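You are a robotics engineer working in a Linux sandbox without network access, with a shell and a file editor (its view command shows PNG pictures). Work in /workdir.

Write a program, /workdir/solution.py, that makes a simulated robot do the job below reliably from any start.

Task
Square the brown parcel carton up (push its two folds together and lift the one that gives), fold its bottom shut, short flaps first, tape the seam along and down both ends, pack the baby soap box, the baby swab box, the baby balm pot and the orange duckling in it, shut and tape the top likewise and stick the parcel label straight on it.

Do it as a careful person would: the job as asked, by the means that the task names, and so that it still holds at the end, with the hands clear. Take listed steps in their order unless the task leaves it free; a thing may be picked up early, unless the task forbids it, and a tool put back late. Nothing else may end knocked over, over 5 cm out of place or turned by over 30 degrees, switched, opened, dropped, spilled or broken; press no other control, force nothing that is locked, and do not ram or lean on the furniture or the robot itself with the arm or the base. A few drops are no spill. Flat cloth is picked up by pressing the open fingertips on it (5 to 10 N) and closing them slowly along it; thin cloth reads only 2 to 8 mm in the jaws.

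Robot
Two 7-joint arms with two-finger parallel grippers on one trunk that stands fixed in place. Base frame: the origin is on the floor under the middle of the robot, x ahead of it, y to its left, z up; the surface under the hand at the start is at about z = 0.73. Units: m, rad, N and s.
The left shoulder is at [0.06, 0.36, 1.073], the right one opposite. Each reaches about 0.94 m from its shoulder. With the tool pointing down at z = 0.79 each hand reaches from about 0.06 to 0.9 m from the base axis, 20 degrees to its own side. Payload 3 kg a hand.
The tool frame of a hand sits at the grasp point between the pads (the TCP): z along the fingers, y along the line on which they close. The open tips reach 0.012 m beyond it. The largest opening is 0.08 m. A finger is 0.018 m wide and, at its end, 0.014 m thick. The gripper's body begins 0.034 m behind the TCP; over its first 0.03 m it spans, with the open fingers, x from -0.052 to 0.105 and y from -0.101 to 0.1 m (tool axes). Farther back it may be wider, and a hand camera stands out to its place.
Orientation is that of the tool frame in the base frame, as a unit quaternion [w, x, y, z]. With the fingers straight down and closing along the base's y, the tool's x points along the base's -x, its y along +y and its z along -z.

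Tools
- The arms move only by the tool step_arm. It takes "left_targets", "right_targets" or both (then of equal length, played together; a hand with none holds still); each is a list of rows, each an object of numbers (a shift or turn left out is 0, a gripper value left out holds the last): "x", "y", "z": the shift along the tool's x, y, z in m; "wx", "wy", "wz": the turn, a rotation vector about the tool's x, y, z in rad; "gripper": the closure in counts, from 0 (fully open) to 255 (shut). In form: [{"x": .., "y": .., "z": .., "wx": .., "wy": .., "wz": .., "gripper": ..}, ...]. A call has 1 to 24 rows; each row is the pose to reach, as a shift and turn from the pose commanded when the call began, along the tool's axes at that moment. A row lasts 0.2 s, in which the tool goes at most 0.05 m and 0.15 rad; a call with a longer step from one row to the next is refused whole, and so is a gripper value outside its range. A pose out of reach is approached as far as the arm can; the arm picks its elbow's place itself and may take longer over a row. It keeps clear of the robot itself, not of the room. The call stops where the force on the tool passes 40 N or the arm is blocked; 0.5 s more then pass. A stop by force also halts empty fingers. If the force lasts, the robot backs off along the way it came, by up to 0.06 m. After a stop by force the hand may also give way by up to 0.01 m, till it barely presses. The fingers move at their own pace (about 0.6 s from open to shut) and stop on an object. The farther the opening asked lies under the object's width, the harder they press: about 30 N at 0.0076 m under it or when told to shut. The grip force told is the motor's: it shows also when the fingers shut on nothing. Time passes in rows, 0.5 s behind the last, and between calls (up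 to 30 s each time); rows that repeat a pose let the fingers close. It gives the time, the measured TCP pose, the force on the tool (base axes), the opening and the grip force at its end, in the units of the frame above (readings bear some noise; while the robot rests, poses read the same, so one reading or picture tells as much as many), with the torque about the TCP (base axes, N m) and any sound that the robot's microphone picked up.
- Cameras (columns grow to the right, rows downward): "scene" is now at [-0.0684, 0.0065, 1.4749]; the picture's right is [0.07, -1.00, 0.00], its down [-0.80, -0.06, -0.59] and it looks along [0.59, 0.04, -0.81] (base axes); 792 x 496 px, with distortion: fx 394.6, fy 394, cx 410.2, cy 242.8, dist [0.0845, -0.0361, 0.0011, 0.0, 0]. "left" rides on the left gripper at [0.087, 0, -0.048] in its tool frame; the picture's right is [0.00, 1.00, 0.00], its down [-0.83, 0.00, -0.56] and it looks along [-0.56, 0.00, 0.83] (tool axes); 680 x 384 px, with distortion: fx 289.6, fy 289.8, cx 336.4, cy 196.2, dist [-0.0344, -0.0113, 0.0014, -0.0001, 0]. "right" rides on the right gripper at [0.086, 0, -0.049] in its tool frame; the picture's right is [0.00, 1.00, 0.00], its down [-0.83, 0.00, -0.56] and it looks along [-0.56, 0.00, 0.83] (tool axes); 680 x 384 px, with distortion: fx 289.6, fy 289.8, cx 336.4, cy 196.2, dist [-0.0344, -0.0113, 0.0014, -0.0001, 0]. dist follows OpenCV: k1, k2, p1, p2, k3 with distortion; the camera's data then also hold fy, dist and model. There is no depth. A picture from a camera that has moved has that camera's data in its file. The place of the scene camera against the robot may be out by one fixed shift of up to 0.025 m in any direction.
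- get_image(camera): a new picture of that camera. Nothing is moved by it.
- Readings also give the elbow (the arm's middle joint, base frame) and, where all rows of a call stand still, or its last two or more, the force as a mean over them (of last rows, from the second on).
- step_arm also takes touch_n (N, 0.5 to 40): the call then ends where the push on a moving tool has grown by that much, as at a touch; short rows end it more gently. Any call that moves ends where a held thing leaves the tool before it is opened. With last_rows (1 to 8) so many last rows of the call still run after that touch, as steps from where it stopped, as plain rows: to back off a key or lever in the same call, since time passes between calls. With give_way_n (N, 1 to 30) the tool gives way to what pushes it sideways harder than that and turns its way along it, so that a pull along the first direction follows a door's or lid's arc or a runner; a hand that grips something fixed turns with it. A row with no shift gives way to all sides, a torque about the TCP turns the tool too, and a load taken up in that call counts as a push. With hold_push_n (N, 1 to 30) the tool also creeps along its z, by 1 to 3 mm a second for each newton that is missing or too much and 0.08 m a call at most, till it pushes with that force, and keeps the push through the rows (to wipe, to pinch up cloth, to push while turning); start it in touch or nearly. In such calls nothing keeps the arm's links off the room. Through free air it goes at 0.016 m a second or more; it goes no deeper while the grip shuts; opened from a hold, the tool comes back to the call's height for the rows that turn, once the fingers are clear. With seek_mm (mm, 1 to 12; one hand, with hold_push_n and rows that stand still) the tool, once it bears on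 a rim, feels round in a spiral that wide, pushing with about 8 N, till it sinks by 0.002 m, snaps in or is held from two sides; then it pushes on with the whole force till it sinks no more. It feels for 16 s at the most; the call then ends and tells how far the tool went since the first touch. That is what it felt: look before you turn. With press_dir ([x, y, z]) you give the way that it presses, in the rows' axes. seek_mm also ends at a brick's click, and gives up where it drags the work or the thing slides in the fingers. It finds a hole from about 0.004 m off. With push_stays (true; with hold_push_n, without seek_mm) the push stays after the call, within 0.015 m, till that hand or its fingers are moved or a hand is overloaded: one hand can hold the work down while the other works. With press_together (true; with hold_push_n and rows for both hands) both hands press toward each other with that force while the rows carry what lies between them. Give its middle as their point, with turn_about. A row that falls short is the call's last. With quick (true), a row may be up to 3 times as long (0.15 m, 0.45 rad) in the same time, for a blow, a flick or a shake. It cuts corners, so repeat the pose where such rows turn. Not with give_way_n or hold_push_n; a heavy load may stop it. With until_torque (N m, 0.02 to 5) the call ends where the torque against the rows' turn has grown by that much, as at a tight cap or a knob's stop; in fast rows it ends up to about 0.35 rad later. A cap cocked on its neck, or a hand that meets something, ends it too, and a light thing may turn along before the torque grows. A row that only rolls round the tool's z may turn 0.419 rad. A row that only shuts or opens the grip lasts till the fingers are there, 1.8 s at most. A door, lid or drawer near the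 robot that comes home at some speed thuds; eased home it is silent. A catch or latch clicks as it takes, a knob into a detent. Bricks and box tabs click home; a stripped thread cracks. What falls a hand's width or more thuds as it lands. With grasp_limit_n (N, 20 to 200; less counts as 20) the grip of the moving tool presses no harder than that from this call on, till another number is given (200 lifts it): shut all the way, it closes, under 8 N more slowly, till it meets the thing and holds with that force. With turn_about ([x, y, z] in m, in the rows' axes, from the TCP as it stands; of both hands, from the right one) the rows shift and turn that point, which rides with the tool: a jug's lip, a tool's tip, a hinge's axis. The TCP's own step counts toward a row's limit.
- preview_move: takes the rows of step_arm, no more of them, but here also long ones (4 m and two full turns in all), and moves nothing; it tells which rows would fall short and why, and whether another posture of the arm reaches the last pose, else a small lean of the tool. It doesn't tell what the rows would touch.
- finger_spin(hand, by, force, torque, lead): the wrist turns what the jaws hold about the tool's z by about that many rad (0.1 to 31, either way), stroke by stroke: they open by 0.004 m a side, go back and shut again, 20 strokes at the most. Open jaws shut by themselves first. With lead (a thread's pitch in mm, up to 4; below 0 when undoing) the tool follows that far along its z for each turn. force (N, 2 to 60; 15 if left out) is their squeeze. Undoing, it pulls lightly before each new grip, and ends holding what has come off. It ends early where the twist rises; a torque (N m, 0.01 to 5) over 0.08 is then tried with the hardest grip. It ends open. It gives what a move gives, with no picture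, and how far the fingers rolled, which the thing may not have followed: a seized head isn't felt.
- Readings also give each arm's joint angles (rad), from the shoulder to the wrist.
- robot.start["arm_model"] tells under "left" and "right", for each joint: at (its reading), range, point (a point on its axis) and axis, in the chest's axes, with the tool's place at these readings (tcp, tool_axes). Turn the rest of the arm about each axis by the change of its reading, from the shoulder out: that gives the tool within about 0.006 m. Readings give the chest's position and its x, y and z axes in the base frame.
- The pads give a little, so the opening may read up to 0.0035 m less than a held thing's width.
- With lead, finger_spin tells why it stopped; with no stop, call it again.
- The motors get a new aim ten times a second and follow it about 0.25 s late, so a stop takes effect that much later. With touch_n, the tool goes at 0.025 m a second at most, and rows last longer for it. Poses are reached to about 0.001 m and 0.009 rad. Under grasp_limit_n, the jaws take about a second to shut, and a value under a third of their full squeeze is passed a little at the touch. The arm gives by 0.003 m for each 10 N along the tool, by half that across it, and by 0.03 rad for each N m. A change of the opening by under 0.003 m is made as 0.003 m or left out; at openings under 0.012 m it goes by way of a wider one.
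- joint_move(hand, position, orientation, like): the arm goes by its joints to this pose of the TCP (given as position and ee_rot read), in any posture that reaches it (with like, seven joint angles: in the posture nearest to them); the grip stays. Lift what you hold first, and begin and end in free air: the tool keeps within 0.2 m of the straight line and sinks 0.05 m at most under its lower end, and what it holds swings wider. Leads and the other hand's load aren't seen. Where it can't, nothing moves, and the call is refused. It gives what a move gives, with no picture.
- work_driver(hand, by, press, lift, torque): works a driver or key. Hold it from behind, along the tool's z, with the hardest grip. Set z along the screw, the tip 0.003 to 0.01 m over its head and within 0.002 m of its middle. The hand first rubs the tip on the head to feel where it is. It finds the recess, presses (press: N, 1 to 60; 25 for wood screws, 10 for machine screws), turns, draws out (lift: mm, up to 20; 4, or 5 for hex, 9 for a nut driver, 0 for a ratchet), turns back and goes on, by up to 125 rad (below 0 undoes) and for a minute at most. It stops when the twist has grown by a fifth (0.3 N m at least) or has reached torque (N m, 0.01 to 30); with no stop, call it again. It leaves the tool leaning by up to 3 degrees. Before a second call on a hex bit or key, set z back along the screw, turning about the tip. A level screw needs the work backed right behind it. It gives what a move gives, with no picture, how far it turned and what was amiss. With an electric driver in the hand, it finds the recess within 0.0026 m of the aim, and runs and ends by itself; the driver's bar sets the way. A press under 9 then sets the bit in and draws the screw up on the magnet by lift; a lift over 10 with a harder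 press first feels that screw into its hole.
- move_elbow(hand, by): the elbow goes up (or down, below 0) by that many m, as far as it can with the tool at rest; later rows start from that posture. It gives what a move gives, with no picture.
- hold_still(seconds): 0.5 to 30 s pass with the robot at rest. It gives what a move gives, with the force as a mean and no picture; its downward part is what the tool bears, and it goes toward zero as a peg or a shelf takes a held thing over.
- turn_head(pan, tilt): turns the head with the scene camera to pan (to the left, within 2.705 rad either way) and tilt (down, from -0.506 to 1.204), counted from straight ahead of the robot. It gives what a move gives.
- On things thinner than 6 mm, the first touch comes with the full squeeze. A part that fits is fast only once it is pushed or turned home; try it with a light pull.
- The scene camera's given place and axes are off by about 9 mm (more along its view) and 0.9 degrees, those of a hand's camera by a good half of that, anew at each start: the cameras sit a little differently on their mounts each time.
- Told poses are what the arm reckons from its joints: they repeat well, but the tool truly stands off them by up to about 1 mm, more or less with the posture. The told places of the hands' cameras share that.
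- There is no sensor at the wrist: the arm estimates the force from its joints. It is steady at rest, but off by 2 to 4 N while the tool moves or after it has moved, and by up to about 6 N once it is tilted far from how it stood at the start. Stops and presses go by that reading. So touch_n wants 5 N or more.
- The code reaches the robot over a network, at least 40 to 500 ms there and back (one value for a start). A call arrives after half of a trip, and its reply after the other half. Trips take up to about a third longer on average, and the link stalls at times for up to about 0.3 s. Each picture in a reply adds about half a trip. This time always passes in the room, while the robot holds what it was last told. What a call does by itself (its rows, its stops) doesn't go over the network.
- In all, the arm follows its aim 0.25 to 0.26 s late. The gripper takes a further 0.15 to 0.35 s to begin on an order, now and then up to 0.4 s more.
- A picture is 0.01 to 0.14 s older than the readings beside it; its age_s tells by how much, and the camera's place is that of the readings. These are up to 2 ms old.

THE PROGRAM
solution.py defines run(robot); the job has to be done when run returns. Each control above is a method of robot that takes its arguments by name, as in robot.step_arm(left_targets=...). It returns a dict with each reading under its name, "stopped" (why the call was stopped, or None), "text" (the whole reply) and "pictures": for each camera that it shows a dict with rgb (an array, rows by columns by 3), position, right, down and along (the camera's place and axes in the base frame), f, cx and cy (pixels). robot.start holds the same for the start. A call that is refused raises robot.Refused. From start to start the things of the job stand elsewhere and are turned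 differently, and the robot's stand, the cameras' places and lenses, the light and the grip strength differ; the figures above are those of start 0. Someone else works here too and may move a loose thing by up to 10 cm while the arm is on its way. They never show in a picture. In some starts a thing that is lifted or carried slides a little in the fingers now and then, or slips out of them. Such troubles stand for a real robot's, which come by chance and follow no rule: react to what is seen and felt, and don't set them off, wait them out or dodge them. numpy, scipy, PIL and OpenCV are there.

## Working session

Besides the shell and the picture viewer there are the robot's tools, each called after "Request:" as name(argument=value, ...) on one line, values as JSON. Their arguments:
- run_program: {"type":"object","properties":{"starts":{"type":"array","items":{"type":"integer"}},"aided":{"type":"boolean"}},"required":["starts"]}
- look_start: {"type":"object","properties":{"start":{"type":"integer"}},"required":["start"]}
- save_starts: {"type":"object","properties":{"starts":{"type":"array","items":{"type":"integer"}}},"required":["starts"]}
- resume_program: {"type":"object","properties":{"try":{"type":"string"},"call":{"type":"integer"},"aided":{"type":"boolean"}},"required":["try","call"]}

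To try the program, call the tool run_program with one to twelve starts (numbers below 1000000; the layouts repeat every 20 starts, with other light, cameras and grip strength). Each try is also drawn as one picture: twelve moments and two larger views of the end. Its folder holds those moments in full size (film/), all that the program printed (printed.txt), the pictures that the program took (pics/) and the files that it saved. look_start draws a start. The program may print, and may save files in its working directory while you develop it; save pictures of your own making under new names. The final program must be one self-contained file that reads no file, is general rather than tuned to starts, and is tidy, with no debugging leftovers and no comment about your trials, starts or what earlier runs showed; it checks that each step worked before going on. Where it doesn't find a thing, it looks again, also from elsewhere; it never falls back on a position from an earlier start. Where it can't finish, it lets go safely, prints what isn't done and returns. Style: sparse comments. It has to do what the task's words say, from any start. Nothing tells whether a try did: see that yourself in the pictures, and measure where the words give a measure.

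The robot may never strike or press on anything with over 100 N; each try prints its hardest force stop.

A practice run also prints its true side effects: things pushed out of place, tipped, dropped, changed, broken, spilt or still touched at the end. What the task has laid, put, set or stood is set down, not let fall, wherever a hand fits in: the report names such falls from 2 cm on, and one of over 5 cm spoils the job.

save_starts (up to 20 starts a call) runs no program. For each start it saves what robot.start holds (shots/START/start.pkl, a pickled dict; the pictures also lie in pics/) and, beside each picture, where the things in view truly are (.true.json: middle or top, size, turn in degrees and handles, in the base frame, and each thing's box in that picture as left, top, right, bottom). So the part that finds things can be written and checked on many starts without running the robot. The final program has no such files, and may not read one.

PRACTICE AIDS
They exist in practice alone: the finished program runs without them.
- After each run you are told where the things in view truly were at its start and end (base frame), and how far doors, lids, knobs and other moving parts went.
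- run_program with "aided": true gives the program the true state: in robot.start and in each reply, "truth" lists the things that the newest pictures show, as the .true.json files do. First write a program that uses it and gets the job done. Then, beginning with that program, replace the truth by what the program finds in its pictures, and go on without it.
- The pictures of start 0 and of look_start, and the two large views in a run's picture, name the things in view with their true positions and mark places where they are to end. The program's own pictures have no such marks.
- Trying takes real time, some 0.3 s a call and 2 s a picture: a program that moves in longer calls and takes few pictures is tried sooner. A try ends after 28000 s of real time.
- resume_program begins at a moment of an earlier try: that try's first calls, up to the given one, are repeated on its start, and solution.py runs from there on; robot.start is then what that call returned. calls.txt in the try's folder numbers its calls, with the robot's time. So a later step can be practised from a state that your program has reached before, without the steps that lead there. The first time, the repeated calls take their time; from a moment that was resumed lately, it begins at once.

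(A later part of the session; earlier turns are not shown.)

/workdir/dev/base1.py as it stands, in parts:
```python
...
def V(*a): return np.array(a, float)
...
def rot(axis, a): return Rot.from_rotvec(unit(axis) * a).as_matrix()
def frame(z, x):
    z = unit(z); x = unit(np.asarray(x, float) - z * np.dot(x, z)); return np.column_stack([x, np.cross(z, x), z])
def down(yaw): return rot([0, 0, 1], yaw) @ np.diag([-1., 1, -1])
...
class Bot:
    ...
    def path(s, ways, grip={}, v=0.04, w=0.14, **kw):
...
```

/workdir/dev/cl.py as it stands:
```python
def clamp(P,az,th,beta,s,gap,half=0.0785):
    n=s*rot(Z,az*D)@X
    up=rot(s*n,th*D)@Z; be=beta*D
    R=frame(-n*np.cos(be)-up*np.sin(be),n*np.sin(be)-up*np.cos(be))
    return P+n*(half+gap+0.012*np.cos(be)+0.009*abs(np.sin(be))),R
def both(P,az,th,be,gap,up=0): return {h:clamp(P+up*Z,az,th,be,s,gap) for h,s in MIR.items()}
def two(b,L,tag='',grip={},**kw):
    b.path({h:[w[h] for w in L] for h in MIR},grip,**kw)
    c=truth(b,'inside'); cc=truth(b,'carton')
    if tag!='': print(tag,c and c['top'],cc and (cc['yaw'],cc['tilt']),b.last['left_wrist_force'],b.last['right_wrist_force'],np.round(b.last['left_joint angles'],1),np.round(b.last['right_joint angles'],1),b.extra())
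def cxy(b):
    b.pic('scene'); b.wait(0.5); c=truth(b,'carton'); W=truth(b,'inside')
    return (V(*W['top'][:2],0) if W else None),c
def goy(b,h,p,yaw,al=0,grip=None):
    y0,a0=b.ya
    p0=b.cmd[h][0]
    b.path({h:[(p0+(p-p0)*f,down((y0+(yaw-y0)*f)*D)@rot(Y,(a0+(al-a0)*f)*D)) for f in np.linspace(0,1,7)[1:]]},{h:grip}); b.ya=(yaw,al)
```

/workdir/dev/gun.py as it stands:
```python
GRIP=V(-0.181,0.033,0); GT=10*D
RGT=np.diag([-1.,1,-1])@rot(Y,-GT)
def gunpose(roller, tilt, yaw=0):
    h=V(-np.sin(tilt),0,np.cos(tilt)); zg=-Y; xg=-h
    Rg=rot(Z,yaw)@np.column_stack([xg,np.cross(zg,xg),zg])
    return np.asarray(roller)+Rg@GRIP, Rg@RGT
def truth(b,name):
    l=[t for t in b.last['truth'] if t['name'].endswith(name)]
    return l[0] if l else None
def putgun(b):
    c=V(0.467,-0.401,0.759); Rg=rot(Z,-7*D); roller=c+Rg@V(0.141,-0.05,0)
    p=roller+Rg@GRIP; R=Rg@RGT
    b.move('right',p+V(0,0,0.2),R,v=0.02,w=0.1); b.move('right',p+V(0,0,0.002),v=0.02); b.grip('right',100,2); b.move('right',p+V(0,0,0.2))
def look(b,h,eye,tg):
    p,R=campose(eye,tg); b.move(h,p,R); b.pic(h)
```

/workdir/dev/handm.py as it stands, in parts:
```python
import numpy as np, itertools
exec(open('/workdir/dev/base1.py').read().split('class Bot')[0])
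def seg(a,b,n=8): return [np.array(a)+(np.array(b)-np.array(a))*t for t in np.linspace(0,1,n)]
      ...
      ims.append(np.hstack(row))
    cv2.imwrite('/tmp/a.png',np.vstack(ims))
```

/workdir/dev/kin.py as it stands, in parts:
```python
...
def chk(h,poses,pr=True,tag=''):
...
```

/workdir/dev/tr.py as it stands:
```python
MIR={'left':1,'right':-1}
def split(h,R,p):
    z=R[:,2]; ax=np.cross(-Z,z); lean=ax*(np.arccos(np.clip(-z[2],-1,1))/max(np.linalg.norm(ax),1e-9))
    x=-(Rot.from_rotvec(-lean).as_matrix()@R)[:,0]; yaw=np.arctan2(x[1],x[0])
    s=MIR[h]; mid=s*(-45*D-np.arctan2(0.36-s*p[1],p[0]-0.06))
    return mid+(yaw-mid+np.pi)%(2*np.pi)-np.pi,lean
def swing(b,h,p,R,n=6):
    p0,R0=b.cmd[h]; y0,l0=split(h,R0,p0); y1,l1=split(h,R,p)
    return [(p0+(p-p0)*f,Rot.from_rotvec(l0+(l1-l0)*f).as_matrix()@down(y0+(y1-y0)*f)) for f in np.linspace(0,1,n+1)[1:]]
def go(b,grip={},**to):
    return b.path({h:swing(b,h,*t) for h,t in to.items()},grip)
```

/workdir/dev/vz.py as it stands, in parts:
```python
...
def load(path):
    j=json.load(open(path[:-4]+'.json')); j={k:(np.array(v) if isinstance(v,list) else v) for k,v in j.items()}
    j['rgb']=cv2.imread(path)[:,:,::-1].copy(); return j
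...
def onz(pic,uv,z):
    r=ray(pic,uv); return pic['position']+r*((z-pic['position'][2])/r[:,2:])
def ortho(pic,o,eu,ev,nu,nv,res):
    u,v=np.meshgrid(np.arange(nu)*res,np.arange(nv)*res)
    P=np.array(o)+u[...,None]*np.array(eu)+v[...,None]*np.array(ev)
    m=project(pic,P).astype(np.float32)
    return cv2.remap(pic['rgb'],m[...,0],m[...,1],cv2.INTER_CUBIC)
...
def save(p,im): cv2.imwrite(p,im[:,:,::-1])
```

```bash
cd /workdir; cat > /tmp/o.py <<'EOF'
import sys; sys.path.insert(0,'/workdir/dev')
from vz import *
import glob
T=[]
for s in range(20):
    p=load(glob.glob(f'shots/{s}/pics/*scene.png')[0])
    im=ortho(p,(1.1,0.9,0.73),(0,-1,0),(-1,0,0),500,250,0.004)
    for y in (0.5,0,-0.5,-0.75,-1.0): cv2.line(im,(int((0.9-y)/0.004),0),(int((0.9-y)/0.004),250),(255,255,0),1)
    cv2.line(im,(0,150),(500,150),(255,255,0),1)
    cv2.putText(im,str(s),(5,240),0,0.7,(255,0,0),2); T.append(im)
save('/tmp/a.png',np.vstack([np.hstack(T[i:i+4]) for i in range(0,20,4)]))
EOF
python3 /tmp/o.py
```

```text
(no output)
```

View /tmp/a.png

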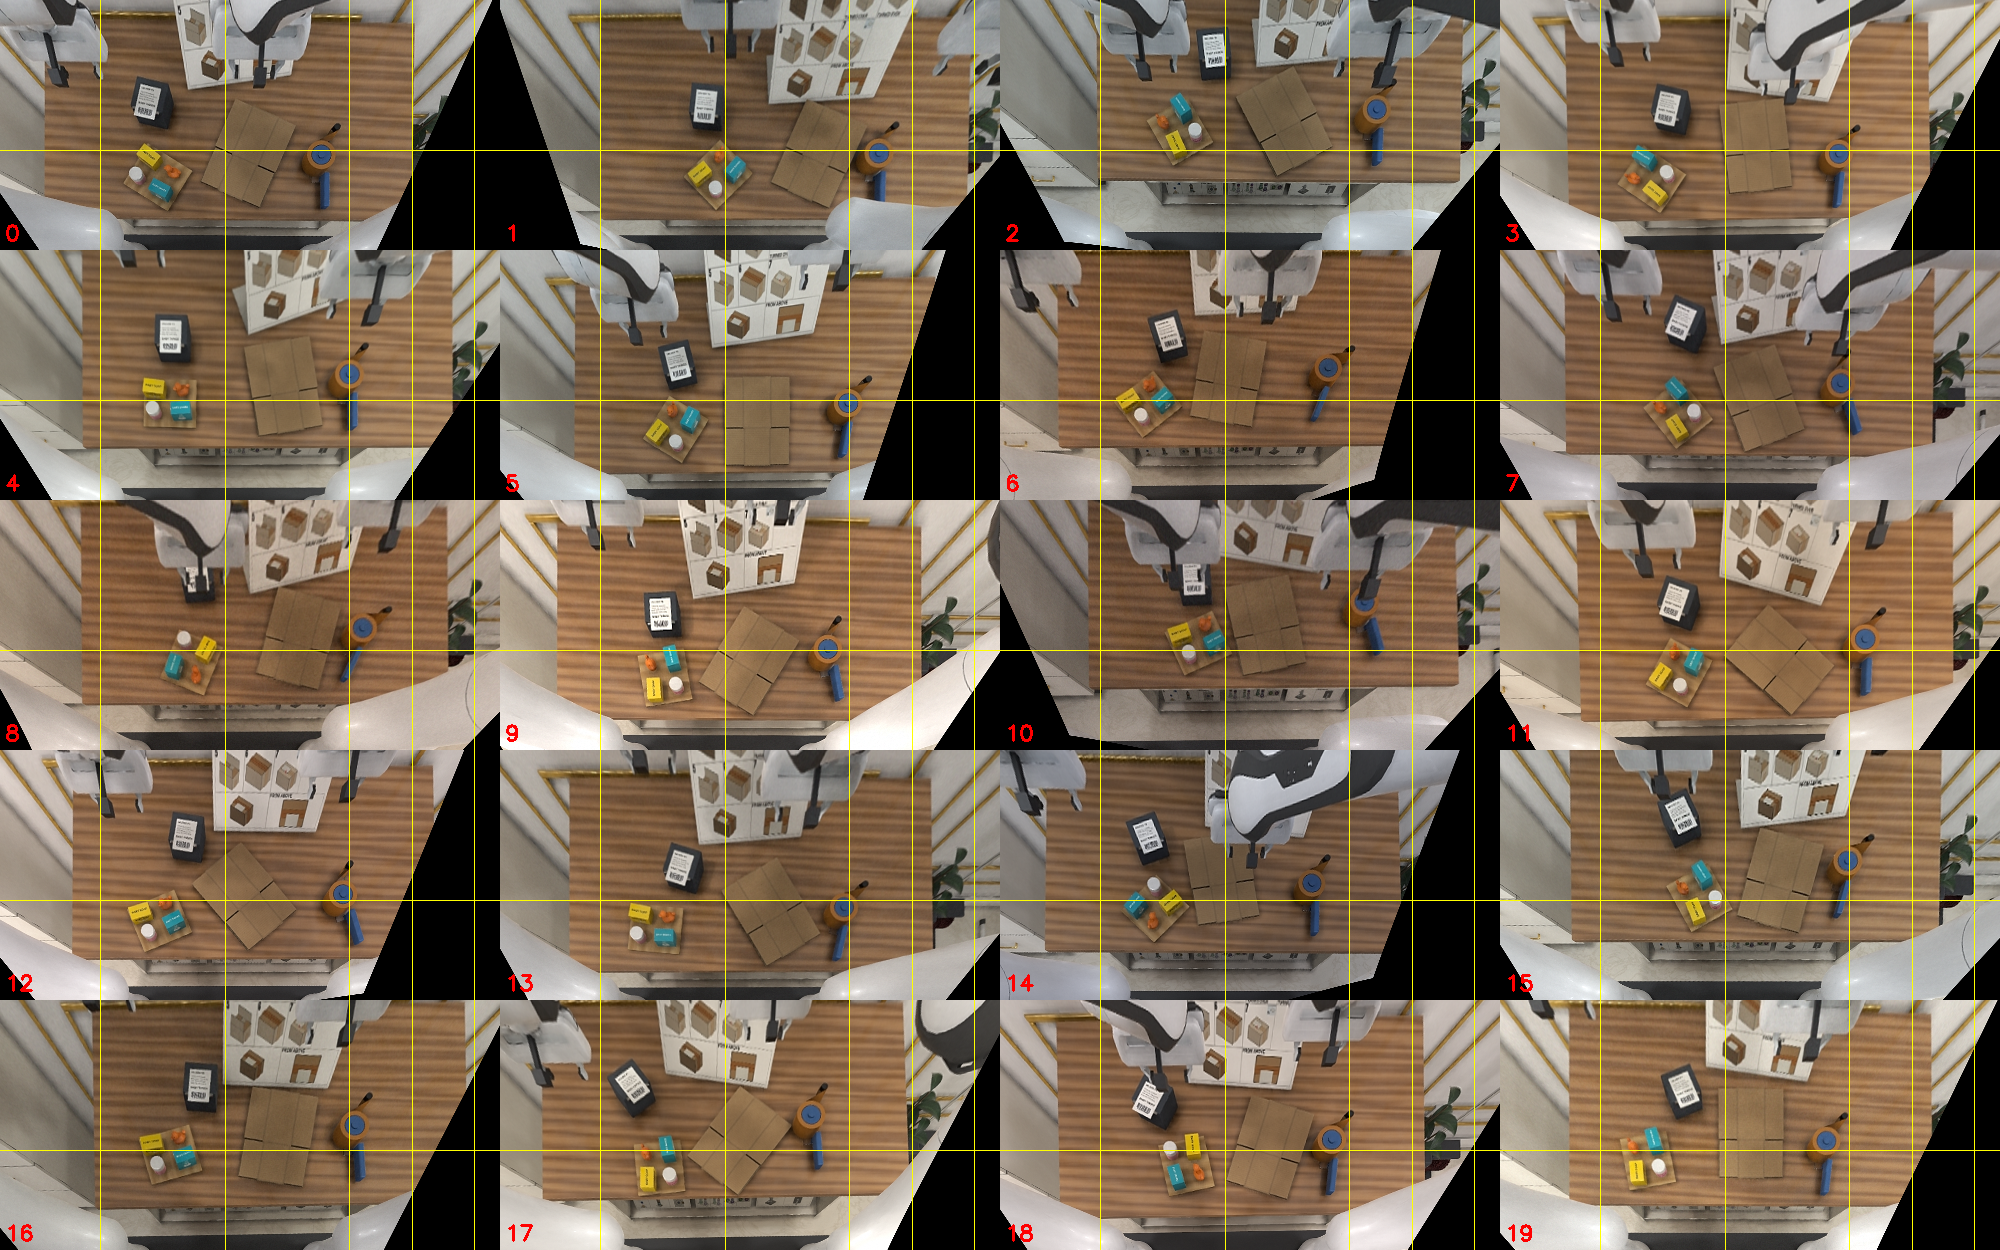

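```bash
cd /workdir; cat > /tmp/o.py <<'EOF'
import sys; sys.path.insert(0,'/workdir/dev')
from vz import *
import glob
p=load('start0/pics/000_scene.png')
print(onz(p,[(378,163)],0.73),onz(p,[(371,39)],0.995))
T=[]
for s in (1,9,11,13):
    p=load(glob.glob(f'shots/{s}/pics/*scene.png')[0]); T.append(p['rgb'])
save('/tmp/a.png',np.vstack([np.hstack(T[:2]),np.hstack(T[2:])]))
import pickle
S=pickle.load(open('shots/19/start.pkl','rb')); print(S['arm_model']); print(S['text'])
EOF
python3 /tmp/o.py
```

```text
[[0.74302412 0.15072506 0.73      ]] [[0.87475024 0.1641596  0.995     ]]
{'left': {'at': [-0.03246, -0.12427, 0.03421, 2.20767, 0.00489, 1.05854, -0.00122], 'range': [[-2.86234, 2.86234], [-1.72788, 1.72788], [-2.86234, 2.86234], [0.10472, 3.03687], [-2.86234, 2.86234], [-0.57596, 3.12414], [-3.64774, 2.07694]], 'point': [[0.06, 0.36, 0.0], [0.06, 0.36, 0.0], [0.0208, 0.3587, 0.3136], [0.1027, 0.3586, 0.3238], [0.4778, 0.3585, 0.2074], [0.4778, 0.3585, 0.2074], [0.5658, 0.3585, 0.1003]], 'axis': [[0.0, 0.0, -1.0], [-0.0324, 0.9995, 0.0], [0.1239, 0.004, -0.9923], [0.0016, 1.0, 0.0042], [-0.8715, -0.0007, 0.4904], [-0.0008, 1.0, 0.0], [0.0003, 0.0, 1.0]], 'slides': [False, False, False, False, False, False, False], 'tcp': [0.5657, 0.3586, 0.0003], 'tool_axes': [[-1.0, 0.0004, 0.0003], [0.0004, 1.0, 0.0], [-0.0003, 0.0, -1.0]]}, 'right': {'at': [0.3077, -0.17872, 0.09495, 2.30279, 0.01972, 1.017, 0.39043], 'range': [[-2.86234, 2.86234], [-1.72788, 1.72788], [-2.86234, 2.86234], [0.10472, 3.03687], [-2.86234, 2.86234], [-0.57596, 3.12414], [-3.64774, 2.07694]], 'point': [[0.06, -0.36, 0.0], [0.06, -0.36, 0.0], [0.0065, -0.377, 0.311], [0.0811, -0.3451, 0.3256], [0.4226, -0.2027, 0.1937], [0.4226, -0.2027, 0.1937], [0.5039, -0.1692, 0.0867]], 'axis': [[0.0, 0.0, 1.0],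 [-0.3028, 0.9531, 0.0], [-0.1694, -0.0538, 0.9841], [-0.3904, 0.9205, -0.0169], [0.7864, 0.3239, -0.526], [-0.3808, 0.9246, -0.0001], [-0.0001, -0.0001, -1.0]], 'slides': [False, False, False, False, False, False, False], 'tcp': [0.5039, -0.1692, -0.0133], 'tool_axes': [[-1.0, -0.0002, 0.0001], [-0.0002, 1.0, -0.0001], [-0.0001, -0.0001, -1.0]]}}
time_s: 0.0
left_position: [0.5657, 0.3587, 1.0731]
left_ee_rot: [0.0, 0.0, 1.0, 0.0]
left_wrist_force: [0.0, 0.0, 0.1]
left_wrist_torque: [0.0, 0.0, 0.0]
left_opening: 0.08
left_grip_force: 0.1
left_joint angles: [-0.033, -0.124, 0.035, 2.208, 0.005, 1.059, -0.002]
left_elbow: [0.103, 0.3591, 1.3968]
right_position: [0.5039, -0.1692, 1.0597]
right_ee_rot: [0.0, 0.0, 1.0, 0.0]
right_wrist_force: [0.0, 0.0, 0.1]
right_wrist_torque: [-0.01, 0.01, 0.01]
right_opening: 0.08
right_grip_force: 0.1
right_joint angles: [0.307, -0.178, 0.094, 2.302, 0.019, 1.018, 0.391]
right_elbow: [0.081, -0.345, 1.3989]
chest position: [-0.0001, 0.0002, 1.0729]
chest axes: [[1.0, 0.0, 0.0], [0.0, 1.0, 0.0], [0.0, 0.0, 1.0]]
head pan, tilt: [0.122, 0.869]
```

View /tmp/a.png

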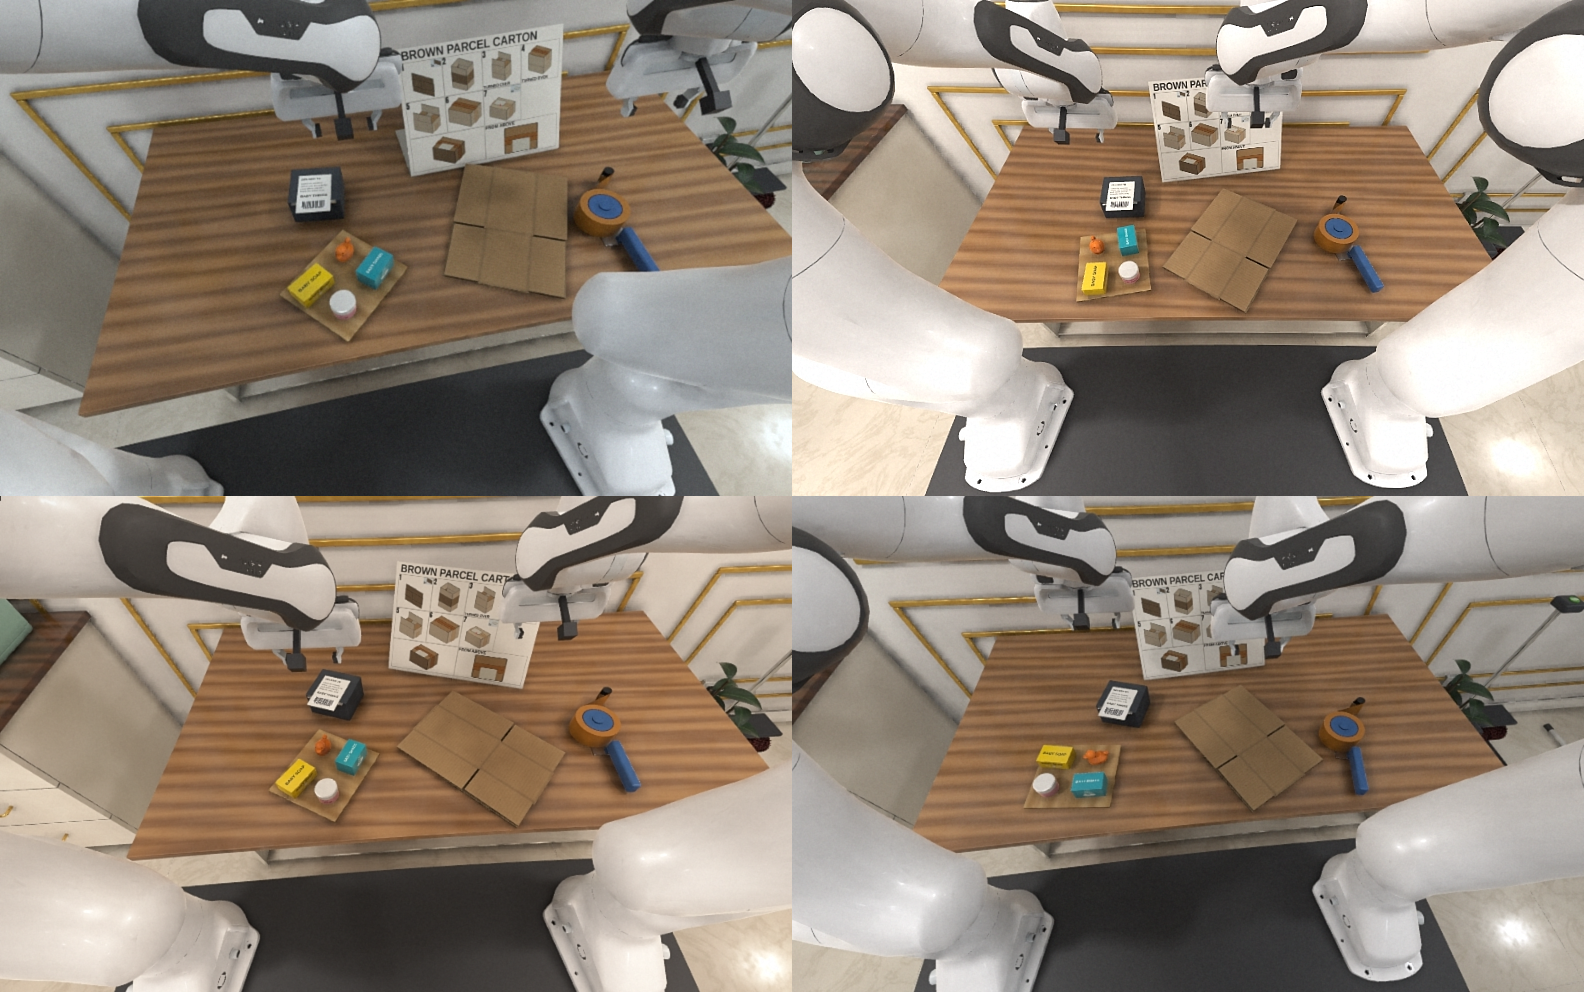

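```bash
cd /workdir/dev; cat > scan.py <<'EOF'
from kin import *
exec(open('gun.py').read()); exec(open('tr.py').read()); exec(open('cl.py').read())
RGT=down(0)@rot(Y,-19*D)
def stages(cx,cy,H,az=38):
    C=V(cx,cy,H); Q=rot(Z,az*D); S={}
    def P(a,back=0,r=0.058,io=18*D):
        a=a*D; rh=V(np.sin(a),0,np.cos(a)); R=frame(Y*np.cos(io)-rh*np.sin(io),-rh)
        return C+V(-0.0765,-0.096-back,0)+r*rh,R
    RB=frame(V(0,np.sin(70*D),-np.cos(70*D)),-Z)
    def B(a,r=0.06,out=0,back=0):
        a=a*D
        return C+V(0.076-r*np.sin(a)+0.016*np.cos(a)+out,-0.085-back,r*np.cos(a)+0.006*np.sin(a))-RB[:,2]*0.012,RB
    S['roll']=('right',[(V(0.5,-0.3,1.05),down(90*D)),P(0,0.06),P(0),P(35),P(70),P(70,0.06),B(0,out=0.02,back=0.06),B(0),B(90)])
    def G(x,z,t=0,y=0): return gunpose(C+Q@V(x,y,z),t*D,az*D)
    S['tape']=('right',[(V(0.45,-0.6,0.95),down(0)),G(0,0.03,0,-0.2),G(0.135,-0.048,-25),G(0.108,-0.006,-25),G(0.08,0.013,18),G(-0.108,0.011,18),G(-0.132,-0.018,55),G(-0.13,-0.054,55),G(-0.17,0.04,10)])
    for h in MIR:
        S['turn'+h]=(h,[both(C-0.02*Z,a,0,65,0)[h] for a in (90,110,128,155,180)][:3])
        S['flip'+h]=(h,[both(V(cx,cy,0.83),90,0,65,0)[h]]+[both(V(cx,cy,z),90,t,12-24*t/180,0)[h] for t,z in ((0,0.83),(60,0.92),(120,0.92),(180,0.92),(180,0.82))])
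    return S
if __name__=='__main__':
  for cx in (0.40,0.44,0.48,0.53):
    for cy in (-0.12,-0.2,-0.3):
        o=[]
        for H in (0.9165,0.8435):
            for n,(h,ps) in stages(cx,cy,H).items():
                if H<0.9 and n[:4] in('flip',): continue
                r=chk(h,ps,False)[1:]
                o.append('%s %.0f/%.2f'%(n[:5],1000*max(x[0] for x in r),min(x[1] for x in r)))
                if n=='tape' and H<0.9: o.append('wr'+str(r[1][3][4].round(2))+str(r[1][3][6].round(2)))
        print(cx,cy,' '.join(o))
EOF
time python3 scan.py
```

```text
0.4 -0.12 roll 0/0.03 tape 3/0.00 turnl 0/0.37 flipl 0/0.48 turnr 0/0.38 flipr 0/0.32 roll 0/0.09 tape 4/0.00 wr[ 0.67 -0.14  1.06][ 0.66 -0.04  0.98] turnl 0/0.49 turnr 0/0.41
0.4 -0.2 roll 0/0.12 tape 0/0.16 turnl 0/0.60 flipl 18/0.00 turnr 0/0.35 flipr 0/0.38 roll 0/0.16 tape 0/0.15 wr[ 0.68 -0.22  1.07][ 0.66 -0.12  0.98] turnl 0/0.44 turnr 0/0.38
0.4 -0.3 roll 0/0.31 tape 0/0.40 turnl 0/0.72 flipl 8/0.00 turnr 0/0.39 flipr 0/0.53 roll 0/0.33 tape 0/0.40 wr[ 0.68 -0.31  1.07][ 0.66 -0.22  0.98] turnl 0/0.59 turnr 0/0.41
0.44 -0.12 roll 0/0.15 tape 0/0.10 turnl 0/0.45 flipl 0/0.58 turnr 0/0.50 flipr 0/0.43 roll 0/0.21 tape 0/0.10 wr[ 0.71 -0.15  1.06][ 0.7  -0.04  0.98] turnl 0/0.47 turnr 0/0.53
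0.44 -0.2 roll 0/0.22 tape 0/0.24 turnl 0/0.62 flipl 14/0.00 turnr 0/0.48 flipr 0/0.49 roll 0/0.27 tape 0/0.24 wr[ 0.72 -0.22  1.06][ 0.7  -0.12  0.98] turnl 0/0.47 turnr 0/0.50
0.44 -0.3 roll 0/0.40 tape 0/0.48 turnl 0/0.76 flipl 38/0.00 turnr 0/0.52 flipr 0/0.64 roll 0/0.42 tape 0/0.47 wr[ 0.72 -0.32  1.07][ 0.7  -0.22  0.98] turnl 0/0.63 turnr 0/0.53
0.48 -0.12 roll 0/0.27 tape 0/0.21 turnl 0/0.53 flipl 0/0.69 turnr 0/0.63 flipr 0/0.55 roll 0/0.32 tape 0/0.21 wr[ 0.75 -0.16  1.04][ 0.74 -0.04  0.98] turnl 0/0.39 turnr 0/0.65
0.48 -0.2 roll 0/0.34 tape 0/0.34 turnl 0/0.64 flipl 0/0.03 turnr 0/0.61 flipr 0/0.61 roll 0/0.38 tape 0/0.34 wr[ 0.75 -0.23  1.05][ 0.74 -0.12  0.98] turnl 0/0.50 turnr 0/0.63
0.48 -0.3 roll 0/0.50 tape 0/0.56 turnl 0/0.79 flipl 27/0.00 turnr 0/0.65 flipr 0/0.75 roll 0/0.52 tape 0/0.56 wr[ 0.76 -0.32  1.06][ 0.74 -0.22  0.98] turnl 0/0.66 turnr 0/0.66
0.53 -0.12 roll 0/0.43 tape 53/0.28 turnl 0/0.62 flipl 0/0.83 turnr 0/0.80 flipr 0/0.70 roll 0/0.47 tape 52/0.33 wr[ 0.75 -0.18  1.03][ 0.74 -0.05  0.97] turnl 0/0.47 turnr 0/0.81
0.53 -0.2 roll 0/0.48 tape 35/0.09 turnl 0/0.69 flipl 0/0.51 turnr 0/0.78 flipr 0/0.76 roll 0/0.52 tape 36/0.10 wr[ 0.76 -0.25  1.03][ 0.76 -0.13  0.97] turnl 0/0.56 turnr 0/0.79
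0.53 -0.3 roll 0/0.63 tape 26/0.20 turnl 0/0.83 flipl 0/0.06 turnr 0/0.82 flipr 0/0.87 roll 0/0.65 tape 27/0.29 wr[ 0.77 -0.34  1.04][ 0.76 -0.22  0.97] turnl 0/0.72 turnr 0/0.83
real	0m9.465s
user	0m9.349s
sys	0m0.087s
```

```bash
cd /workdir/dev; cat > /tmp/s2.py <<'EOF'
import sys; sys.path.insert(0,'/workdir/dev')
from scan import *
for cx,cy in ((0.44,-0.12),(0.44,-0.28)):
    for n in ('flipleft','flipright'):
        h,ps=stages(cx,cy,0.9165)[n]; chk(h,ps)
EOF
python3 /tmp/s2.py; grep -h "^180\|^ready\|^up\|^down\|^back" ../runs/054_start19/printed.txt | cut -c1-250
```

```text
 l [ 0.44  -0.028  0.83 ] err 0.000 marg 0.71 [ 0.51  0.39  0.32  2.33  0.99  0.22 -1.74] elb [0.22 0.24 1.33] wr [0.35 0.05 1.02]
 l [ 0.44  -0.028  0.83 ] err 0.000 marg 0.70 [ 0.28  0.54  0.23  2.34  1.97  1.14 -2.93] elb [0.28 0.28 1.3 ] wr [0.42 0.16 0.96]
 l [ 0.44  -0.029  0.92 ] err 0.000 marg 0.64 [ 0.31  0.37  0.16  2.4   1.91  1.34 -1.76] elb [0.24 0.29 1.34] wr [0.42 0.18 1.01]
 l [ 0.44  -0.029  0.92 ] err 0.000 marg 0.58 [ 0.34  0.34  0.16  2.46  2.07  1.31 -0.77] elb [0.23 0.29 1.34] wr [0.4  0.17 1.01]
 l [ 0.44  -0.028  0.92 ] err 0.000 marg 0.60 [0.38 0.27 0.15 2.44 1.96 1.13 0.39] elb [0.21 0.29 1.36] wr [0.41 0.16 1.04]
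 l [ 0.44  -0.028  0.82 ] err 0.000 marg 0.71 [0.35 0.57 0.16 2.32 1.98 1.17 0.2 ] elb [0.28 0.27 1.3 ] wr [0.42 0.16 0.95]
 r [ 0.44  -0.212  0.83 ] err 0.000 marg 0.38 [ 0.28  0.14  0.07  2.65  1.14  0.44 -2.3 ] elb [ 0.18 -0.32  1.37] wr [ 0.37 -0.25  1.04]
 r [ 0.44  -0.212  0.83 ] err 0.000 marg 0.54 [-0.11  0.46  0.01  2.5   1.43  1.38 -2.95] elb [ 0.27 -0.38  1.32] wr [ 0.42 -0.4   0.96]
 r [ 0.44  -0.211  0.92 ] err 0.000 marg 0.51 [-0.14  0.3  -0.01  2.53  1.36  1.61 -1.79] elb [ 0.23 -0.38  1.35] wr [ 0.43 -0.42  1.01]
 r [ 0.44  -0.211  0.92 ] err 0.000 marg 0.44 [-0.14  0.26 -0.02  2.6   1.47  1.57 -0.77] elb [ 0.22 -0.38  1.36] wr [ 0.4  -0.41  1.01]
 r [ 0.44  -0.212  0.92 ] err 0.000 marg 0.43 [-0.09  0.17 -0.01  2.6   1.4   1.42  0.37] elb [ 0.19 -0.37  1.37] wr [ 0.41 -0.4   1.04]
 r [ 0.44  -0.212  0.82 ] err 0.000 marg 0.55 [-0.11  0.49  0.01  2.48  1.43  1.38  0.17] elb [ 0.28 -0.38  1.31] wr [ 0.43 -0.4   0.95]
 l [ 0.44  -0.188  0.83 ] err 0.000 marg 0.78 [ 0.62  0.65  0.36  1.99  0.32  0.21 -1.  ] elb [0.25 0.19 1.28] wr [ 0.37 -0.06  1.  ]
 l [ 0.44  -0.188  0.83 ] err 0.008 marg 0.00 [-0.33  1.73  1.13  2.05 -0.68 -0.26 -1.2 ] elb [0.37 0.39 0.99] wr [0.36 0.02 0.85]
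 l [ 0.44  -0.189  0.92 ] err 0.033 marg 0.00 [-0.43  1.73  1.34  2.17 -0.35 -0.14 -0.52] elb [0.37 0.42 1.  ] wr [0.38 0.03 0.94]
 l [ 0.44  -0.189  0.92 ] err 0.000 marg 0.11 [-0.28  1.62  1.12  2.04 -1.05 -0.46  1.38] elb [0.38 0.37 1.02] wr [0.37 0.02 0.86]
 l [ 0.44  -0.188  0.92 ] err 0.000 marg 0.19 [-0.35  1.54  1.26  2.2  -0.32 -0.3   1.81] elb [0.38 0.39 1.06] wr [0.35 0.02 0.94]
 l [ 0.44  -0.188  0.82 ] err 0.023 marg 0.00 [-0.34  1.73  1.15  2.06 -0.57 -0.25  1.8 ] elb [0.37 0.39 0.99] wr [0.37 0.02 0.85]
 r [ 0.44  -0.372  0.83 ] err 0.000 marg 0.36 [-0.04  0.11 -0.07  2.68  0.87  0.59 -2.47] elb [ 0.18 -0.37  1.38] wr [ 0.39 -0.4   1.05]
 r [ 0.44  -0.372  0.83 ] err 0.000 marg 0.69 [-0.41  0.53 -0.08  2.35  1.06  1.53 -2.92] elb [ 0.27 -0.46  1.31] wr [ 0.42 -0.56  0.96]
 r [ 0.44  -0.371  0.92 ] err 0.000 marg 0.69 [-0.43  0.4  -0.11  2.34  1.02  1.79 -1.78] elb [ 0.24 -0.45  1.33] wr [ 0.43 -0.58  1.01]
 r [ 0.44  -0.371  0.92 ] err 0.000 marg 0.62 [-0.44  0.36 -0.12  2.42  1.11  1.74 -0.74] elb [ 0.23 -0.45  1.34] wr [ 0.4  -0.57  1.01]
 r [ 0.44  -0.372  0.92 ] err 0.000 marg 0.60 [-0.41  0.27 -0.11  2.44  1.03  1.61  0.37] elb [ 0.21 -0.43  1.36] wr [ 0.41 -0.56  1.04]
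 r [ 0.44  -0.372  0.82 ] err 0.000 marg 0.70 [-0.42  0.55 -0.08  2.34  1.06  1.52  0.2 ] elb [ 0.27 -0.46  1.3 ] wr [ 0.42 -0.56  0.95]
ready [0.476, -0.061, 0.911] (-180.0, 90) [2.7, -1.1, -3.5] [1.7, 2.2, 5.8] [ 0.1  0.5  0.2  2.3  1.8  1.2 -2.9] [-0.2  0.5  0.3  2.4  1.5  1.3 -2.9] []
up [0.482, -0.059, 0.999] (-180.0, 90) [1.0, 9.4, -5.0] [1.2, -7.8, 4.4] [ 0.2  0.3  0.2  2.4  1.8  1.2 -2.7] [-0.2  0.2  0.3  2.5  1.5  1.3 -2.7] []
180 [0.48, -0.064, 0.835] (-1.0, 88) [-2.6, 9.2, -4.6] [5.3, -6.9, 4.9] [0.  0.3 0.3 2.4 1.8 1.1 0.4] [-0.2  0.2  0.3  2.5  1.5  1.3  0.4] []
down [0.48, -0.061, 0.738] (-1.0, 90) [3.4, -1.1, -5.3] [0.8, 1.7, 5.9] [0.1 0.6 0.3 2.3 1.8 1.1 0.2] [-0.2  0.5  0.3  2.4  1.5  1.2  0.2] ["stopped in row 5 (left hand): the force on the tool changed by as much as was asked; the commanded pose now l
back [0.48, -0.061, 0.738] (-1.0, 90) [1.3, -2.9, -3.2] [0.6, -0.9, 2.6] [ 0.1 -0.1  0.4  2.4  0.8  0.7 -1.6] [-0.1 -0.3  0.4  2.5  0.8  0.9 -1.9] []
```

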